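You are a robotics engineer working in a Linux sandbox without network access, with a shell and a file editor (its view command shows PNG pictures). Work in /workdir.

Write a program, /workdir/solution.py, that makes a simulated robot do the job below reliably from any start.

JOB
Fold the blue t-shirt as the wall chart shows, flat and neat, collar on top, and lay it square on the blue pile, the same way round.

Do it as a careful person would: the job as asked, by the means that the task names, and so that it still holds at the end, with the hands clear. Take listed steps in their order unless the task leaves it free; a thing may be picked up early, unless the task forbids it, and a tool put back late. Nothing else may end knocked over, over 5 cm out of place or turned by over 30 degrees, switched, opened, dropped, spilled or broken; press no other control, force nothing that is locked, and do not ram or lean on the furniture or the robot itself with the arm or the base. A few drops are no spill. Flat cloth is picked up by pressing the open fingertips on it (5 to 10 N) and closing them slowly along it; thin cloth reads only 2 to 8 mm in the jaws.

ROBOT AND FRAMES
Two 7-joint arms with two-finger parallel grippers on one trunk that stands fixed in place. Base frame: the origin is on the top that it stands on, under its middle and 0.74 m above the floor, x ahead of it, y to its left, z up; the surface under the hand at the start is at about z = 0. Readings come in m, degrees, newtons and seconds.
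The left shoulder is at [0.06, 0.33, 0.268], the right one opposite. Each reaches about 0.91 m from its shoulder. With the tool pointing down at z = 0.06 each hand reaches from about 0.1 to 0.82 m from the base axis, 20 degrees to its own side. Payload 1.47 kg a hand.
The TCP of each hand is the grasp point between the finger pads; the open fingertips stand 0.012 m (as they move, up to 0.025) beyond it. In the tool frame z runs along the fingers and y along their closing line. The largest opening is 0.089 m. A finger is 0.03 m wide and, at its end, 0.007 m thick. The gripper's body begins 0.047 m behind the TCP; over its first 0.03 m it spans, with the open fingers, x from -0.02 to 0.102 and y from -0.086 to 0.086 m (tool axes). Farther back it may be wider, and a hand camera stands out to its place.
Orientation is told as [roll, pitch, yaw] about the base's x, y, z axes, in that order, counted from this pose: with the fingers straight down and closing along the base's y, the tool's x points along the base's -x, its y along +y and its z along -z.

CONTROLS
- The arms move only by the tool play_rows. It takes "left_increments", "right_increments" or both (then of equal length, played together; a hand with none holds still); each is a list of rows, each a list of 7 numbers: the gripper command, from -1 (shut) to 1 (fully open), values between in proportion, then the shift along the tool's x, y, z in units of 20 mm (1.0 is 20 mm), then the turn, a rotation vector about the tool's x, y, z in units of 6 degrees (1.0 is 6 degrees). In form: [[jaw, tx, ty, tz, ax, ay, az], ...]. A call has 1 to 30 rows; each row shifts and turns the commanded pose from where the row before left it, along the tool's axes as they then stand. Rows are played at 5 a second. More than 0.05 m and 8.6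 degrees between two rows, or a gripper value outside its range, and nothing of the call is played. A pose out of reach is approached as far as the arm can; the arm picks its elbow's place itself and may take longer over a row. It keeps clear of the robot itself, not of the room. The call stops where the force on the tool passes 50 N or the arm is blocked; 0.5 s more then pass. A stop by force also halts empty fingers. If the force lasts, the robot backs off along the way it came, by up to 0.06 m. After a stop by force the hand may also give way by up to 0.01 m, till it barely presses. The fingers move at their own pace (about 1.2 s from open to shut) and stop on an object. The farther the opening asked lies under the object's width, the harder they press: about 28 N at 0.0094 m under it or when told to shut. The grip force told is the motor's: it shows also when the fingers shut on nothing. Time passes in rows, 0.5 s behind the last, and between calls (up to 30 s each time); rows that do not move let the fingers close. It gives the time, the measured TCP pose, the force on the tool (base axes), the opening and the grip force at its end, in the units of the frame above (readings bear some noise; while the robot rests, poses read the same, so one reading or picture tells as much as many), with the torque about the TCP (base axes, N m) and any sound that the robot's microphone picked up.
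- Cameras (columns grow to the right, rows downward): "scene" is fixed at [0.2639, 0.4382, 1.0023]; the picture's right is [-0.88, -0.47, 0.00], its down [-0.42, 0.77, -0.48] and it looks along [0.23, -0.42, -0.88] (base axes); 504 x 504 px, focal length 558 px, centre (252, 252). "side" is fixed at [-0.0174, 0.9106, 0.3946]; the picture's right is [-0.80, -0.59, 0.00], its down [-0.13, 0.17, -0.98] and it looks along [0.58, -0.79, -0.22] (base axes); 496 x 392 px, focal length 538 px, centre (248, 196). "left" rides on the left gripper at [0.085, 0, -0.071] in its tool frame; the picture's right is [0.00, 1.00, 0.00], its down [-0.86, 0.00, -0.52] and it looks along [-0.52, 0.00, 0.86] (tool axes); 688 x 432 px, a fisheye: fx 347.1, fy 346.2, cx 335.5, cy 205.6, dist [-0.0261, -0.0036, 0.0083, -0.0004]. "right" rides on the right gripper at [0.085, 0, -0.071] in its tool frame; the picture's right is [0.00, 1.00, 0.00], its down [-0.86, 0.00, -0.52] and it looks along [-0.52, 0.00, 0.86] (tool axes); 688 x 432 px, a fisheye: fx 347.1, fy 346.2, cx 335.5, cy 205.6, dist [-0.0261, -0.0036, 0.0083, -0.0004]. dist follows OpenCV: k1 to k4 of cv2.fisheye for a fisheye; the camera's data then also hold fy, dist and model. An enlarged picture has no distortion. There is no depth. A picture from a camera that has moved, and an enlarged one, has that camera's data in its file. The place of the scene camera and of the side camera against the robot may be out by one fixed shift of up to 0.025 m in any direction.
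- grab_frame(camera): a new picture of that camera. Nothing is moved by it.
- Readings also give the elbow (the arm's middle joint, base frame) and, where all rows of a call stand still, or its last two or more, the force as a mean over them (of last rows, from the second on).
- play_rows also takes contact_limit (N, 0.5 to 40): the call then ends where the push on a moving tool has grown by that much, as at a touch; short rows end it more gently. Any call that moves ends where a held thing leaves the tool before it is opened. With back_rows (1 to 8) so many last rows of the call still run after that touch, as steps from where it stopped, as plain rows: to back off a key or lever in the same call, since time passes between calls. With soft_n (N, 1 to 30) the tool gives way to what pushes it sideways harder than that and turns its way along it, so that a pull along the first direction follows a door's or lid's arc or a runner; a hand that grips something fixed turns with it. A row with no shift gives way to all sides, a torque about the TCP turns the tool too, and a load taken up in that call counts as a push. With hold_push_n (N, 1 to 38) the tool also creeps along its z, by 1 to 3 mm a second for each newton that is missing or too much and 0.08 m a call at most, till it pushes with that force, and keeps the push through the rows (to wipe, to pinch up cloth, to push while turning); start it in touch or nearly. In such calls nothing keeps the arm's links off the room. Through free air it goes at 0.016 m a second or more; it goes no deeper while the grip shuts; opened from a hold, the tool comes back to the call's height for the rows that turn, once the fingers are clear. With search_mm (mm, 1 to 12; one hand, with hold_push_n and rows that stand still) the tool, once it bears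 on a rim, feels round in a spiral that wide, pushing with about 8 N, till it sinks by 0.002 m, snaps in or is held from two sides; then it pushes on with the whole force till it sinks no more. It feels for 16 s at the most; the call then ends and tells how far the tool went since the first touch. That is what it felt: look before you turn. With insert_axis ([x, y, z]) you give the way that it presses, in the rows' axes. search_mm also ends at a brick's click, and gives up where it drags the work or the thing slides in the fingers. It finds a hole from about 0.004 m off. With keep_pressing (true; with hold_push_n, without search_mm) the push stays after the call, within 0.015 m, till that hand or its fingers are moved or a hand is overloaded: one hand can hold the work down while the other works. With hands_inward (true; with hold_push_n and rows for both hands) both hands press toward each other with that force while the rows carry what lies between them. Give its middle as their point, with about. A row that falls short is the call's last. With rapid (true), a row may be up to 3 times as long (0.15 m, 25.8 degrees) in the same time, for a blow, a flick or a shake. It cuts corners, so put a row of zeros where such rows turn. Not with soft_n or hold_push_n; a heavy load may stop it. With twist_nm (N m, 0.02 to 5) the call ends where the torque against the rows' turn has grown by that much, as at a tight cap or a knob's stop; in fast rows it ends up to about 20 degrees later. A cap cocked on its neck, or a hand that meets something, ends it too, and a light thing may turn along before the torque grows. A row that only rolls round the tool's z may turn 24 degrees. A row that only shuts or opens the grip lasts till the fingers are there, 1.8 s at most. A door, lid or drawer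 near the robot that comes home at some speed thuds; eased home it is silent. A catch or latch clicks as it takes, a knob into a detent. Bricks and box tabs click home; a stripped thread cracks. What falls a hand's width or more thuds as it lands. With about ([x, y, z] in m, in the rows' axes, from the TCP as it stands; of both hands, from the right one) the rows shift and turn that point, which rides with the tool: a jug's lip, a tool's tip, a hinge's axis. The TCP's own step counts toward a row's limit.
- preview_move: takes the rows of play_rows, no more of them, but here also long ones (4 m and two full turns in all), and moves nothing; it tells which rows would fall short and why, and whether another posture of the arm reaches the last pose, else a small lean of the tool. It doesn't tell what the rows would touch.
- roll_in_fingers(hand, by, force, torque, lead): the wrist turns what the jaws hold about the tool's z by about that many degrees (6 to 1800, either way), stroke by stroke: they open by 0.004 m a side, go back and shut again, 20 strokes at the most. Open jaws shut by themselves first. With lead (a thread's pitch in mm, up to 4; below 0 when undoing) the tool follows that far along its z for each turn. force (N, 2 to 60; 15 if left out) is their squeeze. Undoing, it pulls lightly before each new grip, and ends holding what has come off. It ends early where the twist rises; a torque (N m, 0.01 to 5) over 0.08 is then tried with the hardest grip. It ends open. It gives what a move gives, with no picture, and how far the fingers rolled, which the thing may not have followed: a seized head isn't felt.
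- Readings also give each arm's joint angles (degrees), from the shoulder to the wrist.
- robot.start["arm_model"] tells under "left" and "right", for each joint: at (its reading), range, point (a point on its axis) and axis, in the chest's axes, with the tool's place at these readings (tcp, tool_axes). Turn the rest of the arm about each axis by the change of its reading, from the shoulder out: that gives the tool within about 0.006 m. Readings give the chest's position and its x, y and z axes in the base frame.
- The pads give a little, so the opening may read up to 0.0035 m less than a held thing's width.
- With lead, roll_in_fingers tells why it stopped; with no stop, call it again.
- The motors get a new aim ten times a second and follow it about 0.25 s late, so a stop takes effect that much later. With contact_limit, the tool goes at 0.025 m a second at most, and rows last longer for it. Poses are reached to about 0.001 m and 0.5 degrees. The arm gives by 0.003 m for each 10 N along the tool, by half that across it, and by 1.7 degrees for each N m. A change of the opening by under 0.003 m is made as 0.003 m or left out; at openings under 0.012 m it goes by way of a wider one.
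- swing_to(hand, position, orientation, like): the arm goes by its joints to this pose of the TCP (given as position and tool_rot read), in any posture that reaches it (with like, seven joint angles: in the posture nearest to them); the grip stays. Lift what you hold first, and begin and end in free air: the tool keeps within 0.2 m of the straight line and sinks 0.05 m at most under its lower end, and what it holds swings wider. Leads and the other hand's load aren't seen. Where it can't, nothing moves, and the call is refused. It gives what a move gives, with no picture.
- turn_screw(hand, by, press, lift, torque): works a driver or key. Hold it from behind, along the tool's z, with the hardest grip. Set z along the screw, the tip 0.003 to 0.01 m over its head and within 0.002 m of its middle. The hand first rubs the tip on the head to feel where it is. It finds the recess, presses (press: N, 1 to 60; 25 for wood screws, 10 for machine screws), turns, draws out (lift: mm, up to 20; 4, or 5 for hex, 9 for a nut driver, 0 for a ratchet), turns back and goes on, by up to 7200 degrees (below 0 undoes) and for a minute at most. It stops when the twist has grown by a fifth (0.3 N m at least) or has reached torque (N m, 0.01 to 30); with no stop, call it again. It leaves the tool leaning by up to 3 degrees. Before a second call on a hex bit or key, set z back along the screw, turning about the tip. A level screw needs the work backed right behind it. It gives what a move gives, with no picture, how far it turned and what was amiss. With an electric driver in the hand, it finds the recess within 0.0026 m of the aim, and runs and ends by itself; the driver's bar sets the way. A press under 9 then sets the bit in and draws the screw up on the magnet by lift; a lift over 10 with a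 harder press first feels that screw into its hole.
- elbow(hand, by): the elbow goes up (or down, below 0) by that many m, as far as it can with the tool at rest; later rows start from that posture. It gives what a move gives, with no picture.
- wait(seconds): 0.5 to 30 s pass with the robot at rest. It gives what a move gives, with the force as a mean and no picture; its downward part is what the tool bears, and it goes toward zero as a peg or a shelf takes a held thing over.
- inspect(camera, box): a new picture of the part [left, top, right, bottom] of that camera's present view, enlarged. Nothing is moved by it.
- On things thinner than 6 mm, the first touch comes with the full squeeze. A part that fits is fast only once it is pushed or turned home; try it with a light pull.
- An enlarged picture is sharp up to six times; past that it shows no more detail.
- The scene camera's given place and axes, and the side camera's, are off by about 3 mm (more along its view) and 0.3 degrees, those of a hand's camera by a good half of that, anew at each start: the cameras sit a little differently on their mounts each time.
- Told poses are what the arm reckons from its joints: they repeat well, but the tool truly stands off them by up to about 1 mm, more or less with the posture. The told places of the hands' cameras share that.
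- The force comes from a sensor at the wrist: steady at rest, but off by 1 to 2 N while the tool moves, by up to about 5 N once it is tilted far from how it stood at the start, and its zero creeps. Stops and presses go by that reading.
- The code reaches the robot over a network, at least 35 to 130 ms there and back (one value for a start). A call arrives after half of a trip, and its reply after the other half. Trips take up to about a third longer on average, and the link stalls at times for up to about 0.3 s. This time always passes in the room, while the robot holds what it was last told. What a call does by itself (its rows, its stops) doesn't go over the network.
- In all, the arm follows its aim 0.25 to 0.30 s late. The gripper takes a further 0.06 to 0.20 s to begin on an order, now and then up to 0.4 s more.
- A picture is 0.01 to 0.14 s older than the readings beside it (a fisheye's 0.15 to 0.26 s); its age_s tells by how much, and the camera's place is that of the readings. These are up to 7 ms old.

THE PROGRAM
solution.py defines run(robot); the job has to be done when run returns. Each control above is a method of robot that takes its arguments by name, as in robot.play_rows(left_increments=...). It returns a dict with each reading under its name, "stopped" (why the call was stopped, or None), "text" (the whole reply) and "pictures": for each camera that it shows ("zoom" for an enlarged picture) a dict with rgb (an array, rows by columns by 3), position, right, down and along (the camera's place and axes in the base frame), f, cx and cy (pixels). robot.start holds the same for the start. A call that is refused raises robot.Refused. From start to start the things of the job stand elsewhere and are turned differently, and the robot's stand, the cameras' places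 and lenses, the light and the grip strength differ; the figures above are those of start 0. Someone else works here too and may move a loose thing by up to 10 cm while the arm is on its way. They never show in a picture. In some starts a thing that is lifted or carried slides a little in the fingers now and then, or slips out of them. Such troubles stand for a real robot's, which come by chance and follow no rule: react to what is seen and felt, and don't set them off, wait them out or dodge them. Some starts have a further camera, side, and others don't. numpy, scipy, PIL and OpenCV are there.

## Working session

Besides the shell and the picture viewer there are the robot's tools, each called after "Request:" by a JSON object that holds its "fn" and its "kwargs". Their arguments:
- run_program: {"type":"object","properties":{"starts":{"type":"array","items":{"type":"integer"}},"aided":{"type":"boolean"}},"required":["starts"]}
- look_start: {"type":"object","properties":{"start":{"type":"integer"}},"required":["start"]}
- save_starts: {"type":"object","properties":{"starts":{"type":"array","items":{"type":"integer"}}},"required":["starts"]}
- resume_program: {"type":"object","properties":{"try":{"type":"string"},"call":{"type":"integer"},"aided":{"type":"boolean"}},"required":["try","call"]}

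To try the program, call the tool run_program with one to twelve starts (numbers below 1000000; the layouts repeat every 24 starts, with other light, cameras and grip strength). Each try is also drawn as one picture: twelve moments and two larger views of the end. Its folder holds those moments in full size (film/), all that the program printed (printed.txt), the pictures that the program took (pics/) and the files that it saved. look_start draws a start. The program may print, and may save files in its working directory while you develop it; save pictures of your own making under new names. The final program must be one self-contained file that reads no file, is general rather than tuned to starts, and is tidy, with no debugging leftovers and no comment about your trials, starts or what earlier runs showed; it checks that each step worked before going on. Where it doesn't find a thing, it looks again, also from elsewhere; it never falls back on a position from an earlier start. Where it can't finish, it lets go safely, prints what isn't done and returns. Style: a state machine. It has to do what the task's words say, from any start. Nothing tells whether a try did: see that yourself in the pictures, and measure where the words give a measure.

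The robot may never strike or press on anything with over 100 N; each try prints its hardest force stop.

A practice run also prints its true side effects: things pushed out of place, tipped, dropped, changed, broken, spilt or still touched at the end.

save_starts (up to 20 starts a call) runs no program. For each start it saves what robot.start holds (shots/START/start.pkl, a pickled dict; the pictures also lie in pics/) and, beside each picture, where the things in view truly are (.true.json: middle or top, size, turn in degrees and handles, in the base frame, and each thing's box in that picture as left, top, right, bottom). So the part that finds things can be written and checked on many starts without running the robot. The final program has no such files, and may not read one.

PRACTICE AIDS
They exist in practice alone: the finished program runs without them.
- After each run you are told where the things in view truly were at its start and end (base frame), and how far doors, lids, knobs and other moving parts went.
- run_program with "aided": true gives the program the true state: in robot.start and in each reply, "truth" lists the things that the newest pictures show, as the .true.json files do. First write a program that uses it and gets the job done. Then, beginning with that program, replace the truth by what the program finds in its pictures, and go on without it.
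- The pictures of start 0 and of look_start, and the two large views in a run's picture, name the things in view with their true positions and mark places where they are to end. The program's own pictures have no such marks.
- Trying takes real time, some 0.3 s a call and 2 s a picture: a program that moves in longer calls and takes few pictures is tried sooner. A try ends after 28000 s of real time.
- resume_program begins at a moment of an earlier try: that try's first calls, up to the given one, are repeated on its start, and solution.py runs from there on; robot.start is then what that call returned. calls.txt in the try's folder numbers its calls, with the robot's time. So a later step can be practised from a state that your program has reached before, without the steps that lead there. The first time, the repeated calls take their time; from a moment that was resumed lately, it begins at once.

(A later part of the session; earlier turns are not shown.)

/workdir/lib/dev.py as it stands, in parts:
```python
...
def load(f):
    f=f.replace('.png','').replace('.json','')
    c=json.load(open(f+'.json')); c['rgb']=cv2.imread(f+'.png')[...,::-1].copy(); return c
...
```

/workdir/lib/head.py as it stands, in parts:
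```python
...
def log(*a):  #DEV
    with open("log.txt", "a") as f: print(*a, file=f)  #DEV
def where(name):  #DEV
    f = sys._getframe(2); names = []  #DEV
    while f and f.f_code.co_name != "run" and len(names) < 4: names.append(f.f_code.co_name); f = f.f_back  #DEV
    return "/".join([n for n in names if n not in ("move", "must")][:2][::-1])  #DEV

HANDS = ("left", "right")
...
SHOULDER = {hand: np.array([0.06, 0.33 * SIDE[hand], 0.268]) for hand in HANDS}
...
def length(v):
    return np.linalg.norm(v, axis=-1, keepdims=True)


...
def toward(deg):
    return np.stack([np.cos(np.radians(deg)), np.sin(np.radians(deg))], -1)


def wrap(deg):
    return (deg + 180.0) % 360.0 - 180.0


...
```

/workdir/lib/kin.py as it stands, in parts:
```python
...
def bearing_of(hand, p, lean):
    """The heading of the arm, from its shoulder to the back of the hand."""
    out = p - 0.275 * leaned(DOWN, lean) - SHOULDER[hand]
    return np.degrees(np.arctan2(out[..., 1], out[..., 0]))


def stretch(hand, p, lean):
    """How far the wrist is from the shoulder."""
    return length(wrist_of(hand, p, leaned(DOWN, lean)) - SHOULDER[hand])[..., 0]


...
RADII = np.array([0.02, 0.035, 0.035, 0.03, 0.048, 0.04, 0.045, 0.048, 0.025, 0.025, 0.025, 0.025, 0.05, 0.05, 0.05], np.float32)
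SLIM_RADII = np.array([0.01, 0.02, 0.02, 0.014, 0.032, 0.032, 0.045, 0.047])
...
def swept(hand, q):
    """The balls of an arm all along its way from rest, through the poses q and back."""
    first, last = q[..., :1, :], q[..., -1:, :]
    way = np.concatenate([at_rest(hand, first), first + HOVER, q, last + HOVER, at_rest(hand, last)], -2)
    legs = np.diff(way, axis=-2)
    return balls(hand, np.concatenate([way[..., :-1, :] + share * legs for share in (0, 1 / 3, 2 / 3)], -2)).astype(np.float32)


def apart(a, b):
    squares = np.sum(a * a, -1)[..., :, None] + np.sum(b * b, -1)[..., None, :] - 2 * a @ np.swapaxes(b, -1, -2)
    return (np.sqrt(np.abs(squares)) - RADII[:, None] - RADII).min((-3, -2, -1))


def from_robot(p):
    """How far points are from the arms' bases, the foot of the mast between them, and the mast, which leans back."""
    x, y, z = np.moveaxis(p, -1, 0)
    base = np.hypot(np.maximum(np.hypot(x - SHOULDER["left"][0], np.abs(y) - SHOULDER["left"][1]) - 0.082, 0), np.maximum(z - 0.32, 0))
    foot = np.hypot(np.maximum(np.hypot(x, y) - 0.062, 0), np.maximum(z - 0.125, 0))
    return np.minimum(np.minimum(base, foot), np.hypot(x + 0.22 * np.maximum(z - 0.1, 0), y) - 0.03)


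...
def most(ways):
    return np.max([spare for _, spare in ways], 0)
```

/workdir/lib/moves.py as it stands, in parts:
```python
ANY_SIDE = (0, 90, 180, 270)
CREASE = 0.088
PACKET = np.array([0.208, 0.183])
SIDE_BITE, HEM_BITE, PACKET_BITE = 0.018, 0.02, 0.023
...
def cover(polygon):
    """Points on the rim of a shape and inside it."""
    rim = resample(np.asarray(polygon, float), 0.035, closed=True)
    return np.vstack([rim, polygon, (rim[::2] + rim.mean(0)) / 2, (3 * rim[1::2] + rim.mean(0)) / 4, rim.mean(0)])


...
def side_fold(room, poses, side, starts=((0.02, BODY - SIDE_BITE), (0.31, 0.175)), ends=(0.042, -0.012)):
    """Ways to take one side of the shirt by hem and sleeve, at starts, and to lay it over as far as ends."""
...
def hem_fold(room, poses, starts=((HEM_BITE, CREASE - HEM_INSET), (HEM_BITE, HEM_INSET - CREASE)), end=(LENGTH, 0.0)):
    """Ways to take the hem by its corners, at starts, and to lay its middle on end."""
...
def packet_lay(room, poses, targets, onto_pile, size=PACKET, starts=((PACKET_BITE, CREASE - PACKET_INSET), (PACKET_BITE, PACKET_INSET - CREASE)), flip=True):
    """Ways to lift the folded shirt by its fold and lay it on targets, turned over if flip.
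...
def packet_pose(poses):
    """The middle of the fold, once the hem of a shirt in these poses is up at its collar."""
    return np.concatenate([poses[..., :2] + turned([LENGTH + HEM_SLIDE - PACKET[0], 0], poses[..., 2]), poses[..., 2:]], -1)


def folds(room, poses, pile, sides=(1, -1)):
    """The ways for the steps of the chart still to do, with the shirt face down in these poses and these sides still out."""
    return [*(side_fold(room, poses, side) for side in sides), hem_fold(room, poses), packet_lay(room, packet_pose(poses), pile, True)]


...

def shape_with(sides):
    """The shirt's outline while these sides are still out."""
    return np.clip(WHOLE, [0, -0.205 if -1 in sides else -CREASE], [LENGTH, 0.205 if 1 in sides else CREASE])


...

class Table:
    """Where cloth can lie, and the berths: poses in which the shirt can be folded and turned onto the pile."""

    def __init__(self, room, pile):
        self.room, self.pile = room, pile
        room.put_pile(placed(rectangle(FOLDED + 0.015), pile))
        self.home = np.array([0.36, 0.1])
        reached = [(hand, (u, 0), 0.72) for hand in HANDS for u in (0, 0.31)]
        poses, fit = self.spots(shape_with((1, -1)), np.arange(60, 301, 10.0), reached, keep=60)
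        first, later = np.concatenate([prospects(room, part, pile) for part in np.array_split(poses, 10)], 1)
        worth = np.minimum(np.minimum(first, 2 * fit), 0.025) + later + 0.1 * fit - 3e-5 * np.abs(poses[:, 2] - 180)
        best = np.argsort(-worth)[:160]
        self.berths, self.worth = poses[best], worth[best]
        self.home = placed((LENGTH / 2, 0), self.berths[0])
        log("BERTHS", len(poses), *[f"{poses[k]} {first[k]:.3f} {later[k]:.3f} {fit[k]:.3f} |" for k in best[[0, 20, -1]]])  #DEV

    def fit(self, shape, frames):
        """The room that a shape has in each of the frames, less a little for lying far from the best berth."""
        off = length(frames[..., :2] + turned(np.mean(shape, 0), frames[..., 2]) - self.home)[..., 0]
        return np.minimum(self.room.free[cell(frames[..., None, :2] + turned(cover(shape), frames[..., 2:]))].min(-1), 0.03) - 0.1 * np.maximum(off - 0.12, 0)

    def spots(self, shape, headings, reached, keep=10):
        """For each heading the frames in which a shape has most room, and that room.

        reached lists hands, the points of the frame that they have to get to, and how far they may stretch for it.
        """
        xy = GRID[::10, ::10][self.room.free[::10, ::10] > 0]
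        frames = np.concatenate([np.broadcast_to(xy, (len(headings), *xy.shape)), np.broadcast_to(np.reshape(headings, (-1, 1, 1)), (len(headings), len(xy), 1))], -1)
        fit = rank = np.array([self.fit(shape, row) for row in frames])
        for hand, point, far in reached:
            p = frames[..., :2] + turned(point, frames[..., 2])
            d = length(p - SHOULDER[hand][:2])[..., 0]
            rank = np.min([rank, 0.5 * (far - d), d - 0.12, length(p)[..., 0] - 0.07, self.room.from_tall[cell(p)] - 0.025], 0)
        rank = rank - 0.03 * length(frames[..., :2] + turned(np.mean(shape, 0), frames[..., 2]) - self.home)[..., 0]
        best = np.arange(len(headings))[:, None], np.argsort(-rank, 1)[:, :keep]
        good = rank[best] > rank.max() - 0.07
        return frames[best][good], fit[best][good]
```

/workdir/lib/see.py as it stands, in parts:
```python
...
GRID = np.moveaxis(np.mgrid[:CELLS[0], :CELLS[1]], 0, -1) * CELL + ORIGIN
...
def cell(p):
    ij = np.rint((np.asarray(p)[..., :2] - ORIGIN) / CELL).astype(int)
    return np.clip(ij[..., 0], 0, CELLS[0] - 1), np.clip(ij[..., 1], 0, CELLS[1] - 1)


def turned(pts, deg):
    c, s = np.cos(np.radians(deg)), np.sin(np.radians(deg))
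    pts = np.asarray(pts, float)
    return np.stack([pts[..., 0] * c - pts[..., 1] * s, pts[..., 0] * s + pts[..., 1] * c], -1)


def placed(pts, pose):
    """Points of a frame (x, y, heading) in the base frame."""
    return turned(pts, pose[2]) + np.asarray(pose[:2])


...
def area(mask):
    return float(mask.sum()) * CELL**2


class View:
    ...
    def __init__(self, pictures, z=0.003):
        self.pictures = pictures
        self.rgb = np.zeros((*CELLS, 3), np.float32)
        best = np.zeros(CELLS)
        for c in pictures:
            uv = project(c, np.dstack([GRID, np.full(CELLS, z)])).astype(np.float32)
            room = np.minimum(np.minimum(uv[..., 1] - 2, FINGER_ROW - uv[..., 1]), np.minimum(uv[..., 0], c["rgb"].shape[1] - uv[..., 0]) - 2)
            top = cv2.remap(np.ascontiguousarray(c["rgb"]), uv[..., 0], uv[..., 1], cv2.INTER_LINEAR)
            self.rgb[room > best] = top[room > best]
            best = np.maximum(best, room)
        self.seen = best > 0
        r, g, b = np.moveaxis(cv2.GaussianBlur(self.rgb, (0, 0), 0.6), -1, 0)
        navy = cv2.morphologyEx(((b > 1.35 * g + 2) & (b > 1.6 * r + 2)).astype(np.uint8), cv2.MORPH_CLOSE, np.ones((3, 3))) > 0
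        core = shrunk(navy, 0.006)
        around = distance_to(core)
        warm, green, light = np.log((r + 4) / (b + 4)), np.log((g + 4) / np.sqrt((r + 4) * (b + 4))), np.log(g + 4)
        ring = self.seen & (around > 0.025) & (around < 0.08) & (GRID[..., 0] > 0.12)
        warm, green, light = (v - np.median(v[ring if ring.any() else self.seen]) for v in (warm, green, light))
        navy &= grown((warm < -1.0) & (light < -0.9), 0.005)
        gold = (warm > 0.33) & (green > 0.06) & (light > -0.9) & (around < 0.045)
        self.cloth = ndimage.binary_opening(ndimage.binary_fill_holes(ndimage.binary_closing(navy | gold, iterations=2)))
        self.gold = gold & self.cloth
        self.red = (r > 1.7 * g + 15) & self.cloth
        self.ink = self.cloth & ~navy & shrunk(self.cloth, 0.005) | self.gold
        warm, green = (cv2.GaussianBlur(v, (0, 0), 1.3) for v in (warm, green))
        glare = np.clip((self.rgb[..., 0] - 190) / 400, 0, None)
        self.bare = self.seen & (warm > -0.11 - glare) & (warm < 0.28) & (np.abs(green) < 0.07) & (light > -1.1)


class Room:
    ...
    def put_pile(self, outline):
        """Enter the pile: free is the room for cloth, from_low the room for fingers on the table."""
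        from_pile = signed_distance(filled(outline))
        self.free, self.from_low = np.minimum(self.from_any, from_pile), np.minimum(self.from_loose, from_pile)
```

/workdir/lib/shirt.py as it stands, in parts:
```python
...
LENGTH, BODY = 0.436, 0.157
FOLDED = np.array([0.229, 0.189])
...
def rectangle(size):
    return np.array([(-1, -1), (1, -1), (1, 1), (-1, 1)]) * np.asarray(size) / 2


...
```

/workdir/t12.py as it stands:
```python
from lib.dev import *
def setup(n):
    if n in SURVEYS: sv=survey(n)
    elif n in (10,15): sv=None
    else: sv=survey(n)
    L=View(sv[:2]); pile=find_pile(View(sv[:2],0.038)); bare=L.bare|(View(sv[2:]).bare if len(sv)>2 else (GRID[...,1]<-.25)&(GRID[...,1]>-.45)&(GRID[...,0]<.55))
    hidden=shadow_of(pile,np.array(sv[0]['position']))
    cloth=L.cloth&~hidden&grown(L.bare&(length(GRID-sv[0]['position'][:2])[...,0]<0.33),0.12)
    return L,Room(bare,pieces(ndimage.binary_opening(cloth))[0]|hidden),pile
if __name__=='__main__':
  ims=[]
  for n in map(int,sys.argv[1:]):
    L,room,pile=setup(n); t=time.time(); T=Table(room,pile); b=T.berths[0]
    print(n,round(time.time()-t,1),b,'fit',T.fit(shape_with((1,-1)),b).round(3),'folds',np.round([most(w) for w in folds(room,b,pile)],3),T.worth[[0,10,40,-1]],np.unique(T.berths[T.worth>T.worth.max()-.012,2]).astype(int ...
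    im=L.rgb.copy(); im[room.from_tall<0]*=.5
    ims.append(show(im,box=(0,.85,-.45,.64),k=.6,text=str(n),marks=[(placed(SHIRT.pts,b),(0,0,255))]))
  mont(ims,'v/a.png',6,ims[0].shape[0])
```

```bash
cd /workdir && cat > t21.py <<'E'
from t12 import *
import pickle
R={n:setup(n)[1] for n in (0,1,2,3,4,5,6,7,8,9,11,12,13,14,16,17,18,19,20,21,22,23)}
if sys.argv[1]=='save': pickle.dump({n:r.from_tall for n,r in R.items()},open('v/tall.pkl','wb'))
else:
    O=pickle.load(open('v/tall.pkl','rb')); zone=(GRID[...,0]>.13)&(np.abs(GRID[...,1]-.1)<.4)
    for n,r in R.items(): print(n,np.round(np.percentile((r.from_tall-O[n])[zone&(O[n]>0)&(O[n]<.1)],[0,50,100]),3),round(area((r.from_loose<0)&(GRID[...,0]>.13)&(np.abs(GRID[...,1]-.2)<.2))*1e4),end=' | ')
E
python3 t21.py save; python3 - <<'E'
s=open('/workdir/lib/see.py').read()
s=s.replace("glare = np.clip((self.rgb[..., 0] - 190) / 400, 0, None)","glare = np.maximum((self.rgb[..., 0] - 190) / 400, np.clip(0.6 * (light - 0.1), 0, 0.07))")
open('/workdir/lib/see.py','w').write(s)
s=open('/workdir/lib/moves.py').read()
a=s.index('def folds(room'); b=s.index('def shape_with')
s=s[:a]+'''def middle_of(poses):
    return poses[..., :2] + LENGTH / 2 * toward(poses[..., 2])


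def merit(ways):
    """What a step is worth, from the room that its best way leaves: 0 at best."""
    spare = most(ways)
    return 0.6 * (np.clip(spare, 0, 0.022) - 0.022) - 0.2 * (spare < 0.003)


'''+s[b:]
a=s.index('class Table'); b=s.index('    def fit(self')
s=s[:a]+'''class Table:
    """Where cloth can lie, and the berths: poses in which the shirt can be folded and turned onto the pile.

    berths holds, for each set of sides still out, poses and their worth, the best first.
    """

    def __init__(self, room, pile):
        self.room, self.pile = room, pile
        room.put_pile(placed(rectangle(FOLDED + 0.015), pile))
        self.home = np.array([0.36, 0.05])
        self.berths = {}
        for sides in ((), (1,), (-1,), BOTH):
            reached = [(hand, (u, 0), 0.7) for hand in HANDS for u in (0, 0.31)]
            poses, _ = self.spots(shape_with(sides), np.arange(60, 301, 10.0), reached, keep=40)
            worth = np.concatenate([self.worth(part, sides) for part in np.array_split(poses, 1 + len(poses) // 200)])
            best = np.argsort(-worth)[:160]
            self.berths[sides] = poses[best], worth[best]
            log("BERTHS", sides, len(poses), *[f"{poses[k]} {worth[k]:.3f} |" for k in best[[0, 20, -1]]])  #DEV
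        self.home = middle_of(self.berths[BOTH][0][0])

    def worth(self, poses, sides):
        """What the steps still to do are worth, if the next is made with the shirt face down in these poses and these sides out."""
        steps = {side: merit(side_fold(self.room, poses, side)) for side in sides}
        turn_over = np.maximum(merit(packet_lay(self.room, packet_pose(poses), self.pile, True)), -0.06)
        last = merit(hem_fold(self.room, poses)) + turn_over

        def onward(sides):
            rests = {side: tuple(other for other in sides if other != side) for side in sides}
            return np.max([steps[side] + np.maximum(onward(rest), self.after_draw(poses, rest)) for side, rest in rests.items()], 0) if sides else last

        fit = self.fit(shape_with(sides), poses)
        return onward(sides) + 1.5 * (np.minimum(fit, 0.01) - 0.01) + 0.1 * (fit - 0.03)

    def after_draw(self, poses, sides):
        """The best worth that sliding the shirt from these poses to a berth leads to."""
        berths, worth = self.berths[sides]
        far = length(middle_of(poses)[..., None, :] - middle_of(berths))[..., 0]
        return (worth - 0.012 - 0.03 * far - 3e-4 * np.abs(wrap(poses[..., 2:] - berths[:, 2]))).max(-1)

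'''+s[b:]
s=s.replace("ANY_SIDE = (0, 90, 180, 270)\n","ANY_SIDE = (0, 90, 180, 270)\nBOTH = (1, -1)\n")
open('/workdir/lib/moves.py','w').write(s)
s=open('/workdir/t12.py').read()
a=s.index("    L,room,pile=setup(n); t="); b=s.index("    im=L.rgb")
s=s[:a]+'''    L,room,pile=setup(n); t=time.time(); T=Table(room,pile); B,W=T.berths[BOTH]; b=B[0]
    F=lambda b:np.round([most(w) for w in (side_fold(room,b,1),side_fold(room,b,-1),hem_fold(room,b),packet_lay(room,packet_pose(b),pile,True))],3)
    print(n,round(time.time()-t),round(pile[2]),b,'fit',T.fit(shape_with((1,-1)),b).round(3),F(b),W[[0,10,40]],np.unique(B[W>W.max()-.012,2]).astype(int),'end',T.berths[()][0][0],T.berths[()][1][0].round(3))
'''+s[b:]
open('/workdir/t12.py','w').write(s)
E
python3 t21.py cmp; echo; (python3 t12.py 0 1 2 3 4 5 6 7 8 9 11 > v/o1.txt &  python3 t12.py 12 13 14 16 17 18 19 20 21 22 23 > v/o2.txt; wait; cat v/o1.txt v/o2.txt | sed 's/  */ /g')
```

```text
0 [0. 0. 0.] 8 | 1 [0. 0. 0.] 8 | 2 [0. 0. 0.] 8 | 3 [0.    0.    0.095] 8 | 4 [0.    0.    0.001] 8 | 5 [0.    0.    0.002] 8 | 6 [0. 0. 0.] 8 | 7 [0.    0.    0.002] 8 | 8 [0. 0. 0.] 8 | 9 [0.    0.    0.002] 8 | 11 [0. 0. 0.] 8 | 12 [0. 0. 0.] 8 | 13 [0. 0. 0.] 8 | 14 [0.    0.    0.002] 8 | 16 [0. 0. 0.] 8 | 17 [0.    0.    0.082] 8 | 18 [0.    0.    0.002] 8 | 19 [0.    0.    0.001] 8 | 20 [0. 0. 0.] 8 | 21 [0.    0.    0.002] 8 | 22 [0.    0.    0.006] 8 | 23 [0. 0. 0.] 8 | 
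0 11 -34 [ 0.58 0.25 180. ] fit 0.022 [ 0.039 -0.18 0.001 0.014] [-0.029 -0.035 -0.053] [ 90 150 160 170 180] end [ 0.58 0.19 180. ] -0.001
1 10 69 [ 0.44 0.29 220. ] fit 0.01 [ 0.029 -0.036 -0.065 -0.035] [-0.045 -0.08 -0.11 ] [220] end [ 0.4 0.19 230. ] -0.004
2 12 33 [ 0.46 0.25 220. ] fit 0.023 [ 0.03 -0.002 -0.044 -0.015] [-0.028 -0.035 -0.054] [210 220 230] end [ 0.42 0.19 230. ] -0.011
3 11 28 [ 0.56 0.15 180. ] fit 0.013 [0.04 0.026 0.016 0.008] [-0.015 -0.02 -0.024] [140 150 160 170 180 190] end [ 0.6 0.13 190. ] -0.0
4 11 3 [ 0.6 0.25 180. ] fit 0.03 [ 0.03 -0.182 -0.043 0.024] [-0.033 -0.038 -0.064] [160 170 180 190] end [ 0.54 0.15 180. ] -0.012
5 11 12 [ 0.58 0.11 180. ] fit 0.03 [0.034 0.022 0.022 0.022] [-0. -0.006 -0.016] [180 190] end [ 0.56 0.05 180. ] -0.0
6 11 -6 [ 0.6 0.17 160. ] fit 0.03 [ 0.04 -0.319 0.01 -0.01 ] [-0.037 -0.04 -0.048] [130 140 150 160 170] end [ 0.6 0.17 180. ] -0.0
7 11 -12 [ 0.62 0.15 180. ] fit 0.022 [0.015 0.021 0.023 0.026] [-0.006 -0.016 -0.022] [170 180 190] end [ 0.6 0.13 190. ] -0.0
8 11 25 [ 0.58 0.09 120. ] fit 0.03 [ 0.029 -0.308 -0.018 -0.008] [-0.062 -0.076 -0.101] [100 110 120 130 140] end [ 0.6 0.23 170. ] -0.009
9 11 22 [ 0.62 0.11 180. ] fit 0.03 [0.036 0.037 0.026 0.026] [-0. -0.002 -0.013] [170 180 190] end [ 0.58 0.11 200. ] -0.0
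11 12 -10 [ 0.26 -0.13 80. ] fit 0.018 [ 0.014 -0.03 -0.031 -0.075] [-0.091 -0.095 -0.109] [ 80 90 100 110] end [ 0.18 -0.05 70. ] -0.063
12 11 -6 [ 0.58 0.15 180. ] fit 0.022 [0.012 0.027 0.023 0.024] [-0.007 -0.015 -0.02 ] [160 170 180 190 200] end [ 0.58 0.05 180. ] -0.0
13 12 -31 [ 0.62 0.13 180. ] fit 0.03 [0.034 0.035 0.025 0.009] [-0.008 -0.012 -0.023] [170 180 190] end [ 0.6 0.09 180. ] -0.008
14 12 -12 [ 0.6 0.11 180. ] fit 0.03 [0.04 0.04 0.024 0.026] [-0. -0.003 -0.012] [100 110 150 160 170 180 190] end [ 0.62 0.03 180. ] -0.0
16 11 18 [ 0.46 0.23 210. ] fit 0.002 [ 0.033 -0.017 -0.038 -0.029] [-0.067 -0.096 -0.124] [210] end [ 0.4 0.21 230. ] -0.009
17 10 -10 [ 0.58 0.15 180. ] fit 0.02 [0.035 0.027 0.023 0.024] [-0.001 -0.014 -0.018] [100 180 190] end [ 0.58 0.09 180. ] -0.0
18 11 6 [ 0.58 0.13 190. ] fit 0.03 [0.036 0.04 0.023 0.026] [-0. -0.001 -0.005] [140 150 160 170 180 190 200] end [ 0.6 0.01 180. ] -0.0
19 11 6 [ 0.62 0.15 160. ] fit 0.027 [ 0.04 -0.296 0.012 -0.021] [-0.023 -0.026 -0.034] [130 140 150 160 170] end [ 0.6 0.15 180. ] -0.001
20 13 32 [ 0.58 0.25 190. ] fit 0.029 [ 0.04 -0.111 -0.004 0.012] [-0.017 -0.02 -0.03 ] [150 160 170 180 190] end [ 0.58 0.15 190. ] -0.001
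21 11 -15 [ 0.62 0.21 170. ] fit 0.03 [ 0.039 -0.321 -0.028 -0.01 ] [-0.02 -0.026 -0.053] [150 160 170] end [ 0.58 0.17 180. ] -0.0
22 11 2 [ 0.54 0.15 180. ] fit 0.03 [0.032 0.016 0.005 0.021] [-0.015 -0.02 -0.028] [160 170 180 190 200] end [ 0.52 0.09 190. ] -0.003
23 11 -23 [ 0.54 0.15 180. ] fit 0.03 [0.036 0.014 0.005 0.021] [-0.016 -0.021 -0.024] [150 160 170 180 190 200] end [ 0.52 0.03 180. ] -0.004
```

```bash
cd /workdir && cat > t22.py <<'E'
from t12 import *
def why(room,hand,q):
    d=stretch(hand,q[:,:3],q[:,4:]); c=swept(hand,q); e=c[:,:8]
    t=room.from_tall[cell(e)]-RADII[:8]; r=from_robot(e)-SLIM_RADII
    tw=q[:,3]-bearing_of(hand,q[:,:3],q[:,4:])
    k=np.unravel_index(t.argmin(),t.shape); j=np.unravel_index(r.argmin(),r.shape); n=len(q)+3
    return f"{hand[0]} d{d.max():.3f} tilt{length(q[:,4:])[:,0].round().astype(int)} tw{np.abs(tw).max():.0f} wall{t.min():.3f}(st{k[0]%n-2} b{k[1]}) rob{r.min():.3f}(st{j[0]%n-2} b{j[1]}) low{room.from_low[cell(q[0,:2])]:.3f}"
def best(room,ways):
    p,s=max(ways,key=lambda w:w[1])
    print('  ',round(float(s),3),*[why(room,h,q) for h,q in p.items()],'apart',apart(*[swept(h,q) for h,q in p.items()]).round(3))
if __name__=='__main__':
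  n=int(sys.argv[1]); L,room,pile=setup(n); room.put_pile(placed(rectangle(FOLDED + 0.015), pile)); print(pile)
  for a in sys.argv[2:]:
    b=np.array(a.split(','),float); print(b)
    for w in (side_fold(room,b,1),side_fold(room,b,-1),hem_fold(room,b),packet_lay(room,packet_pose(b),pile,True)): best(room,w)
E
python3 t22.py 11 0.47,0.02,175 0.46,0.1,180 0.44,0.17,180 0.44,-0.02,160 0.45,0.3,220 0.18,-0.05,70| sed 's/  */ /g'; python3 t22.py 13 0.6,0.09,180| sed 's/  */ /g';  python3 t22.py 8 0.6,0.23,170| sed 's/  */ /g'
```

```text
[ 0.277 -0.256 -9.637]
[ 0.47 0.02 175. ]
 -0.009 l d0.409 tilt[0 0 0 0 0] tw75 wall0.180(st-1 b1) rob0.062(st-1 b1) low0.027 r d0.420 tilt[0 0 0 0 0] tw148 wall0.057(st4 b4) rob0.161(st-2 b3) low0.045 apart 0.063
 0.017 l d0.236 tilt[25 25 9 0 0] tw66 wall0.166(st-2 b3) rob0.041(st1 b7) low0.378 r d0.561 tilt[6 6 4 2 2] tw129 wall0.050(st-1 b4) rob0.180(st-2 b0) low0.365 apart 0.028
 -0.022 l d0.450 tilt[10 10 9 0 0 10 13] tw155 wall-0.019(st-1 b6) rob0.018(st7 b3) low0.280 r d0.451 tilt[10 10 10 0 0 28 28] tw155 wall-0.005(st-1 b6) rob-0.020(st6 b1) low0.133 apart 0.049
 0.005 l d0.613 tilt[ 8 8 9 7 13 14 14 14 14] tw155 wall0.033(st5 b1) rob0.024(st3 b3) low0.249 r d0.404 tilt[14 14 14 21 14 14 14 16 35] tw94 wall0.006(st7 b7) rob0.017(st4 b2) low0.121 apart 0.004
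[ 0.46 0.1 180. ]
 0.037 l d0.359 tilt[0 0 0 0 4] tw78 wall0.202(st-2 b3) rob0.050(st4 b7) low0.048 r d0.467 tilt[0 0 0 0 0] tw145 wall0.062(st2 b4) rob0.177(st-2 b3) low0.123 apart 0.063
 0.003 l d0.213 tilt[39 39 25 7 0] tw70 wall0.169(st-2 b3) rob0.013(st-1 b0) low0.437 r d0.620 tilt[2 2 0 0 0] tw129 wall0.062(st2 b4) rob0.180(st-2 b0) low0.418 apart 0.025
 -0.024 l d0.381 tilt[17 17 17 14 14 20 21] tw155 wall-0.003(st-1 b6) rob-0.002(st7 b3) low0.359 r d0.457 tilt[17 17 17 14 14 26 20] tw155 wall-0.001(st-1 b6) rob-0.022(st6 b4) low0.211 apart 0.005
 -0.012 l d0.613 tilt[ 8 8 13 4 4 14 14 14 14] tw155 wall0.033(st5 b1) rob0.004(st3 b3) low0.306 r d0.404 tilt[14 14 14 16 14 14 14 16 35] tw155 wall0.001(st5 b3) rob0.012(st4 b1) low0.180 apart 0.034
[ 0.44 0.17 180. ]
 0.035 l d0.294 tilt[ 7 7 2 4 19] tw74 wall0.196(st-2 b3) rob0.042(st3 b7) low0.121 r d0.507 tilt[0 0 0 0 0] tw137 wall0.082(st1 b4) rob0.180(st-2 b0) low0.187 apart 0.052
 -0.096 l d0.303 tilt[0 0 0 0 0] tw18 wall0.016(st-1 b3) rob0.155(st-2 b0) low0.418 r d0.620 tilt[8 8 0 0 0] tw87 wall0.104(st-2 b7) rob-0.047(st0 b7) low0.382 apart -0.048
 -0.035 l d0.353 tilt[17 17 17 13 21 33 33] tw87 wall0.017(st-1 b6) rob-0.006(st7 b2) low0.418 r d0.483 tilt[17 17 17 14 14 7 8] tw155 wall0.017(st-1 b6) rob-0.014(st6 b3) low0.279 apart -0.017
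 -0.082 l d0.613 tilt[26 26 25 28 30 14 14 14 14] tw59 wall0.033(st5 b2) rob0.010(st3 b0) low0.373 r d0.404 tilt[14 14 14 11 14 14 14 16 35] tw155 wall0.001(st5 b3) rob0.025(st4 b1) low0.245 apart -0.031
[ 0.44 -0.02 160. ]
 -0.073 l d0.368 tilt[ 8 8 13 3 2] tw63 wall0.184(st-2 b3) rob0.039(st1 b4) low0.099 r d0.369 tilt[0 0 0 0 0] tw59 wall0.036(st4 b3) rob0.145(st0 b7) low0.006 apart 0.103
 0.023 l d0.194 tilt[19 19 11 4 0] tw52 wall0.172(st-2 b3) rob0.041(st1 b7) low0.412 r d0.533 tilt[10 10 3 0 0] tw117 wall0.041(st-1 b1) rob0.180(st-2 b0) low0.324 apart 0.026
 -0.082 l d0.454 tilt[16 16 17 14 14 22 27] tw155 wall-0.025(st-1 b6) rob0.003(st7 b3) low0.233 r d0.392 tilt[17 17 17 14 14 15 15] tw155 wall0.057(st-1 b2) rob-0.020(st5 b1) low0.088 apart -0.041
 -0.067 l d0.613 tilt[ 4 4 12 11 14 14 14 14 14] tw152 wall0.033(st5 b1) rob0.018(st3 b3) low0.269 r d0.404 tilt[14 14 14 9 14 14 14 16 35] tw94 wall0.006(st7 b7) rob0.017(st4 b2) low0.142 apart -0.033
[ 0.45 0.3 220. ]
 -0.022 l d0.385 tilt[22 22 22 13 5] tw129 wall-0.021(st-1 b2) rob0.155(st-2 b0) low0.322 r d0.388 tilt[0 0 0 0 0] tw32 wall0.104(st-2 b7) rob0.122(st4 b2) low0.115 apart 0.042
 -0.012 l d0.212 tilt[45 45 19 2 0] tw84 wall0.188(st-2 b3) rob-0.003(st-1 b0) low0.403 r d0.618 tilt[26 26 16 12 10] tw35 wall0.056(st4 b3) rob0.051(st-1 b7) low0.340 apart -0.006
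 -0.13 l d0.410 tilt[10 10 7 14 14 14 14] tw42 wall-0.050(st-1 b3) rob0.086(st6 b1) low0.362 r d0.687 tilt[37 37 14 14 14 16 25] tw79 wall-0.035(st-1 b6) rob-0.001(st4 b3) low0.392 apart -0.064
 -0.036 l d0.613 tilt[10 10 11 11 14 14 14 14 14] tw49 wall0.033(st5 b2) rob0.028(st2 b7) low0.334 r d0.404 tilt[14 14 14 14 14 14 14 16 35] tw110 wall0.001(st5 b3) rob0.031(st8 b0) low0.251 apart -0.018
[ 0.18 -0.05 70. ]
 -0.096 l d0.287 tilt[10 10 25 12 1] tw155 wall0.215(st-2 b1) rob-0.032(st0 b4) low0.210 r d0.564 tilt[0 0 0 0 0] tw16 wall0.104(st-2 b7) rob-0.045(st0 b6) low0.440 apart -0.048
 0.009 l d0.362 tilt[3 3 0 0 6] tw89 wall0.009(st-1 b2) rob0.055(st4 b7) low0.361 r d0.293 tilt[0 0 0 0 0] tw28 wall0.104(st-2 b7) rob0.109(st4 b2) low0.076 apart 0.06
 0.018 l d0.327 tilt[10 10 6 13 4 13 13] tw65 wall0.071(st6 b6) rob0.018(st2 b4) low0.125 r d0.616 tilt[17 17 17 14 14 15 19] tw77 wall0.030(st6 b3) rob0.096(st0 b7) low0.074 apart 0.01
 -0.06 l d0.613 tilt[14 14 14 14 14 14 14 14 14] tw152 wall0.018(st4 b3) rob0.105(st8 b2) low0.320 r d0.619 tilt[14 14 14 14 25 14 14 16 35] tw102 wall0.006(st7 b7) rob-0.011(st2 b6) low0.342 apart -0.03
[ 0.275 -0.228 -31.125]
[ 0.6 0.09 180. ]
 -0.052 l d0.580 tilt[0 0 0 0 0] tw37 wall0.054(st-1 b3) rob0.155(st-2 b0) low0.200 r d0.414 tilt[0 0 0 0 0] tw62 wall0.243(st-2 b3) rob0.117(st0 b7) low0.013 apart 0.048
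 0.04 l d0.481 tilt[0 0 0 0 0] tw21 wall0.054(st-1 b3) rob0.155(st-2 b0) low0.278 r d0.581 tilt[0 0 0 0 0] tw69 wall0.173(st-1 b2) rob0.105(st0 b7) low0.126 apart 0.033
 0.025 l d0.536 tilt[10 10 10 0 0 8 12] tw148 wall0.057(st-1 b6) rob0.047(st5 b7) low0.258 r d0.608 tilt[10 10 10 0 0 0 0] tw155 wall0.057(st-1 b6) rob0.043(st6 b1) low0.258 apart 0.016
 0.009 l d0.619 tilt[14 14 14 13 14 19 15 14 14] tw133 wall0.114(st4 b7) rob0.039(st2 b7) low0.263 r d0.361 tilt[14 14 14 14 14 14 14 13 22] tw155 wall0.139(st5 b2) rob0.011(st8 b3) low0.155 apart 0.022
[ 0.233 0.024 24.595]
[ 0.6 0.23 170. ]
 -0.249 l d0.236 tilt[0 0 0 0 4] tw40 wall0.292(st4 b7) rob0.044(st3 b7) low-0.052 r d0.618 tilt[0 0 0 4 8] tw56 wall0.076(st2 b3) rob0.180(st-2 b0) low0.187 apart 0.12
 -0.352 l d0.230 tilt[0 0 0 0 4] tw39 wall0.196(st-1 b7) rob0.042(st3 b7) low0.148 r d0.760 tilt[50 50 44 34 26] tw76 wall0.082(st4 b3) rob0.180(st-2 b0) low0.250 apart 0.002
 0.019 l d0.538 tilt[17 17 17 14 14 29 40] tw77 wall0.037(st-1 b6) rob0.050(st6 b0) low0.246 r d0.616 tilt[19 19 17 14 14 14 14] tw44 wall0.079(st-1 b1) rob0.019(st6 b3) low0.252 apart 0.04
 0.012 l d0.375 tilt[14 14 14 22 37 14 14 10 10] tw155 wall0.178(st4 b3) rob0.029(st8 b2) low0.179 r d0.517 tilt[14 14 14 14 14 14 14 14 13] tw76 wall0.185(st-2 b3) rob0.034(st3 b2) low0.060 apart 0.007
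```

```bash
cd /workdir && cat > t23.py <<'E'
from t22 import *
n=int(sys.argv[1]); L,room,pile=setup(n); T=Table(room,pile); T.home=np.array([.36,.05])
P=np.stack(np.meshgrid(np.arange(.16,.56,.02),np.arange(-.2,.4,.02),np.arange(60,301,10.)),-1).reshape(-1,3)
P[:,:2]-=LENGTH/2*toward(P[:,2])
fit=room.free[cell(P[:,None,:2]+turned(cover(shape_with(())),P[:,2:]))].min(-1); P=P[fit>0.0]
ok=np.ones(len(P),bool)
for h in HANDS:
    for u in (0,.43): ok&=length(P[:,:2]+u*toward(P[:,2])-SHOULDER[h][:2])[:,0]<.86
P=P[ok]
H=np.concatenate([most(hem_fold(room,p)) for p in np.array_split(P,30)]); K=np.concatenate([most(packet_lay(room,packet_pose(p),pile,True)) for p in np.array_split(P,30)])
print(n,len(P),pile)
for t in np.unique(P[:,2]):
    m=P[:,2]==t; a=np.argmax(np.where(m,H,-9)); b=np.argmax(np.where(m,np.minimum(H,K),-9)); c=np.argmax(np.where(m,K,-9))
    if H[a]>-.01 or K[c]>0: print(int(t),'hem',P[a,:2],H[a].round(3),(H[m]>.003).sum(),'both',P[b,:2],H[b].round(3),K[b].round(3),(np.minimum(H,K)[m]>.003).sum(),'turn',K[c].round(3))
E
(python3 t23.py 11 > v/o1.txt & python3 t23.py 16 > v/o2.txt; wait; cat v/o1.txt v/o2.txt; python3 t23.py 1 > v/o1.txt & python3 t23.py 8 > v/o2.txt; wait; cat v/o1.txt v/o2.txt) | sed 's/  */ /g'
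```

```text
11 1876 [ 0.277 -0.256 -9.637]
60 hem [ 0.131 -0.069] 0.006 1 both [0.151 0.071] -0.006 -0.026 0 turn -0.026
70 hem [ 0.185 -0.045] 0.018 24 both [0.225 0.035] 0.003 -0.014 0 turn -0.014
80 hem [0.262 0.025] 0.02 26 both [0.282 0.025] 0.009 -0.004 0 turn -0.004
90 hem [ 0.32 -0.098] 0.014 24 both [0.34 0.002] 0.002 0.005 0 turn 0.005
100 hem [ 0.318 -0.035] 0.002 0 both [0.358 0.005] -0.014 -0.008 0 turn 0.005
110 hem [0.355 0.015] -0.009 0 both [ 0.355 -0.105] -0.019 -0.019 0 turn 0.001
120 hem [ 0.349 -0.089] -0.008 0 both [ 0.349 -0.089] -0.008 -0.027 0 turn 0.005
130 hem [ 0.38 -0.087] -0.012 0 both [ 0.38 -0.087] -0.012 0.005 0 turn 0.005
140 hem [ 0.427 -0.08 ] -0.026 0 both [ 0.427 -0.08 ] -0.026 0.005 0 turn 0.005
150 hem [ 0.449 -0.029] -0.017 0 both [ 0.449 -0.029] -0.017 0.002 0 turn 0.005
160 hem [ 0.485 -0.095] -0.043 0 both [ 0.485 -0.095] -0.043 0.005 0 turn 0.005
170 hem [ 0.475 -0.078] -0.027 0 both [ 0.475 -0.078] -0.027 0.004 0 turn 0.016
180 hem [0.478 0.08 ] -0.022 0 both [0.478 0.08 ] -0.022 -0.001 0 turn 0.022
190 hem [0.475 0.118] -0.029 0 both [0.475 0.118] -0.029 -0.003 0 turn 0.016
200 hem [0.465 0.195] -0.025 0 both [0.465 0.155] -0.025 -0.02 0 turn 0.009
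210 hem [0.449 0.209] -0.02 0 both [0.449 0.209] -0.02 -0.025 0 turn 0.0
220 hem [0.427 0.22 ] -0.022 0 both [0.427 0.22 ] -0.022 -0.015 0 turn 0.001
230 hem [0.38 0.227] -0.055 0 both [0.38 0.227] -0.055 -0.003 0 turn 0.0
16 1087 [ 0.487 -0.08 18.476]
60 hem [ 0.151 -0.109] 0.012 16 both [0.111 0.051] -0.039 -0.053 0 turn -0.053
70 hem [ 0.185 -0.165] 0.014 17 both [ 0.145 -0.285] -0.024 -0.044 0 turn -0.044
80 hem [ 0.222 -0.155] 0.016 7 both [ 0.122 -0.255] -0.027 -0.033 0 turn -0.033
90 hem [ 0.22 -0.158] -0.001 0 both [ 0.18 -0.198] -0.032 -0.033 0 turn -0.033
100 hem [ 0.258 -0.235] -0.001 0 both [ 0.238 -0.255] -0.024 -0.033 0 turn -0.033
110 hem [ 0.255 -0.265] -0.002 0 both [ 0.275 -0.145] -0.021 -0.029 0 turn -0.029
120 hem [ 0.309 -0.249] -0.006 0 both [ 0.309 -0.249] -0.006 -0.028 0 turn -0.025
180 hem [0.478 0.12 ] -0.03 0 both [0.478 0.12 ] -0.03 -0.003 0 turn 0.02
190 hem [0.475 0.138] -0.013 0 both [0.475 0.138] -0.013 0.005 0 turn 0.018
200 hem [0.485 0.135] -0.009 0 both [0.485 0.135] -0.009 -0.003 0 turn 0.014
210 hem [0.449 0.209] -0.016 0 both [0.489 0.169] -0.016 0.012 0 turn 0.012
220 hem [0.447 0.2 ] -0.01 0 both [0.447 0.2 ] -0.01 0.004 0 turn 0.019
230 hem [0.4 0.187] 0.018 7 both [0.4 0.187] 0.018 0.021 4 turn 0.021
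240 hem [0.369 0.189] 0.008 5 both [0.369 0.189] 0.008 0.02 5 turn 0.021
250 hem [0.335 0.205] 0.018 7 both [0.315 0.185] 0.012 0.01 5 turn 0.01
260 hem [0.278 0.155] 0.005 1 both [0.258 0.235] -0.001 -0.006 0 turn -0.004
270 hem [0.22 0.158] -0.001 0 both [0.22 0.158] -0.001 -0.015 0 turn -0.006
280 hem [0.202 0.155] 0.012 7 both [0.142 0.195] -0.003 -0.008 0 turn -0.008
290 hem [0.205 0.025] 0.019 18 both [0.125 0.245] -0.013 -0.011 0 turn -0.008
300 hem [0.131 0.069] 0.006 2 both [ 0.151 -0.011] -0.021 -0.024 0 turn -0.01
1 1146 [ 0.485 -0.087 69.248]
60 hem [ 0.191 -0.169] 0.017 27 both [ 0.111 -0.089] -0.034 -0.112 0 turn -0.112
70 hem [ 0.205 -0.185] 0.021 20 both [0.125 0.055] -0.035 -0.088 0 turn -0.088
80 hem [ 0.202 -0.155] 0.012 7 both [ 0.182 -0.075] -0.015 -0.076 0 turn -0.076
90 hem [ 0.22 -0.158] -0.001 0 both [ 0.28 -0.098] -0.034 -0.088 0 turn -0.088
100 hem [ 0.258 -0.235] -0.002 0 both [ 0.278 -0.115] -0.047 -0.084 0 turn -0.084
110 hem [ 0.255 -0.265] -0.002 0 both [0.355 0.055] -0.036 -0.08 0 turn -0.08
220 hem [0.447 0.2 ] -0.012 0 both [0.447 0.2 ] -0.012 0.004 0 turn 0.012
230 hem [0.4 0.187] 0.018 6 both [0.4 0.187] 0.018 0.018 4 turn 0.022
240 hem [0.389 0.169] 0.025 10 both [0.389 0.169] 0.025 0.018 10 turn 0.022
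250 hem [0.335 0.205] 0.018 13 both [0.335 0.205] 0.018 0.018 10 turn 0.022
260 hem [0.318 0.175] 0.024 6 both [0.318 0.195] 0.017 0.022 3 turn 0.022
270 hem [0.22 0.158] -0.001 0 both [0.26 0.218] -0.003 0.017 0 turn 0.022
280 hem [0.202 0.155] 0.012 3 both [0.142 0.195] -0.003 0.001 0 turn 0.022
290 hem [0.185 0.025] 0.014 6 both [0.185 0.005] 0.01 -0.036 0 turn 0.022
8 1126 [ 0.233 0.024 24.595]
60 hem [ 0.411 -0.149] 0.004 1 both [ 0.431 -0.109] -0.016 -0.054 0 turn -0.048
70 hem [ 0.465 -0.105] 0.011 6 both [ 0.465 -0.085] -0.015 -0.037 0 turn -0.037
80 hem [ 0.482 -0.115] 0.025 11 both [ 0.462 -0.095] 0.024 -0.023 0 turn -0.023
90 hem [ 0.48 -0.098] 0.025 17 both [ 0.52 -0.178] -0.004 -0.023 0 turn -0.023
100 hem [ 0.518 -0.055] 0.025 27 both [ 0.558 -0.135] -0.021 -0.023 0 turn -0.023
110 hem [ 0.515 -0.065] 0.025 24 both [0.495 0.075] 0.002 -0.018 0 turn -0.014
120 hem [ 0.549 -0.029] 0.022 13 both [0.549 0.111] 0.002 -0.004 0 turn -0.001
130 hem [ 0.58 -0.007] 0.008 3 both [0.58 0.133] -0.01 0.002 0 turn 0.011
140 hem [0.587 0.06 ] -0.006 0 both [0.647 0.04 ] -0.006 -0.007 0 turn 0.012
150 hem [0.609 0.091] 0.007 7 both [0.609 0.091] 0.007 0.007 5 turn 0.012
160 hem [0.625 0.145] 0.012 9 both [0.625 0.145] 0.012 0.012 5 turn 0.012
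170 hem [0.595 0.202] 0.024 17 both [0.635 0.202] 0.013 0.012 15 turn 0.014
180 hem [0.598 0.26 ] 0.008 4 both [0.598 0.26 ] 0.008 0.008 4 turn 0.014
190 hem [0.575 0.318] -0.011 0 both [0.575 0.318] -0.011 0.005 0 turn 0.014
200 hem [0.525 0.355] -0.071 0 both [0.525 0.355] -0.071 -0.012 0 turn 0.001
230 hem [0.68 0.187] -0.373 0 both [0.68 0.187] -0.373 0.013 0 turn 0.013
240 hem [0.609 0.209] -0.215 0 both [0.609 0.209] -0.215 0.008 0 turn 0.014
250 hem [0.615 0.205] -0.076 0 both [0.615 0.205] -0.076 -0.001 0 turn 0.014
260 hem [0.538 0.235] -0.017 0 both [0.538 0.235] -0.017 0.005 0 turn 0.006
270 hem [0.48 0.258] 0.024 6 both [0.52 0.258] 0.018 -0.005 0 turn -0.005
280 hem [0.462 0.275] 0.025 17 both [0.442 0.335] 0.01 -0.005 0 turn -0.005
290 hem [0.385 0.285] 0.025 18 both [0.385 0.385] -0.021 -0.013 0 turn -0.005
300 hem [0.331 0.289] 0.018 7 both [0.291 0.409] -0.048 -0.036 0 turn -0.005
```

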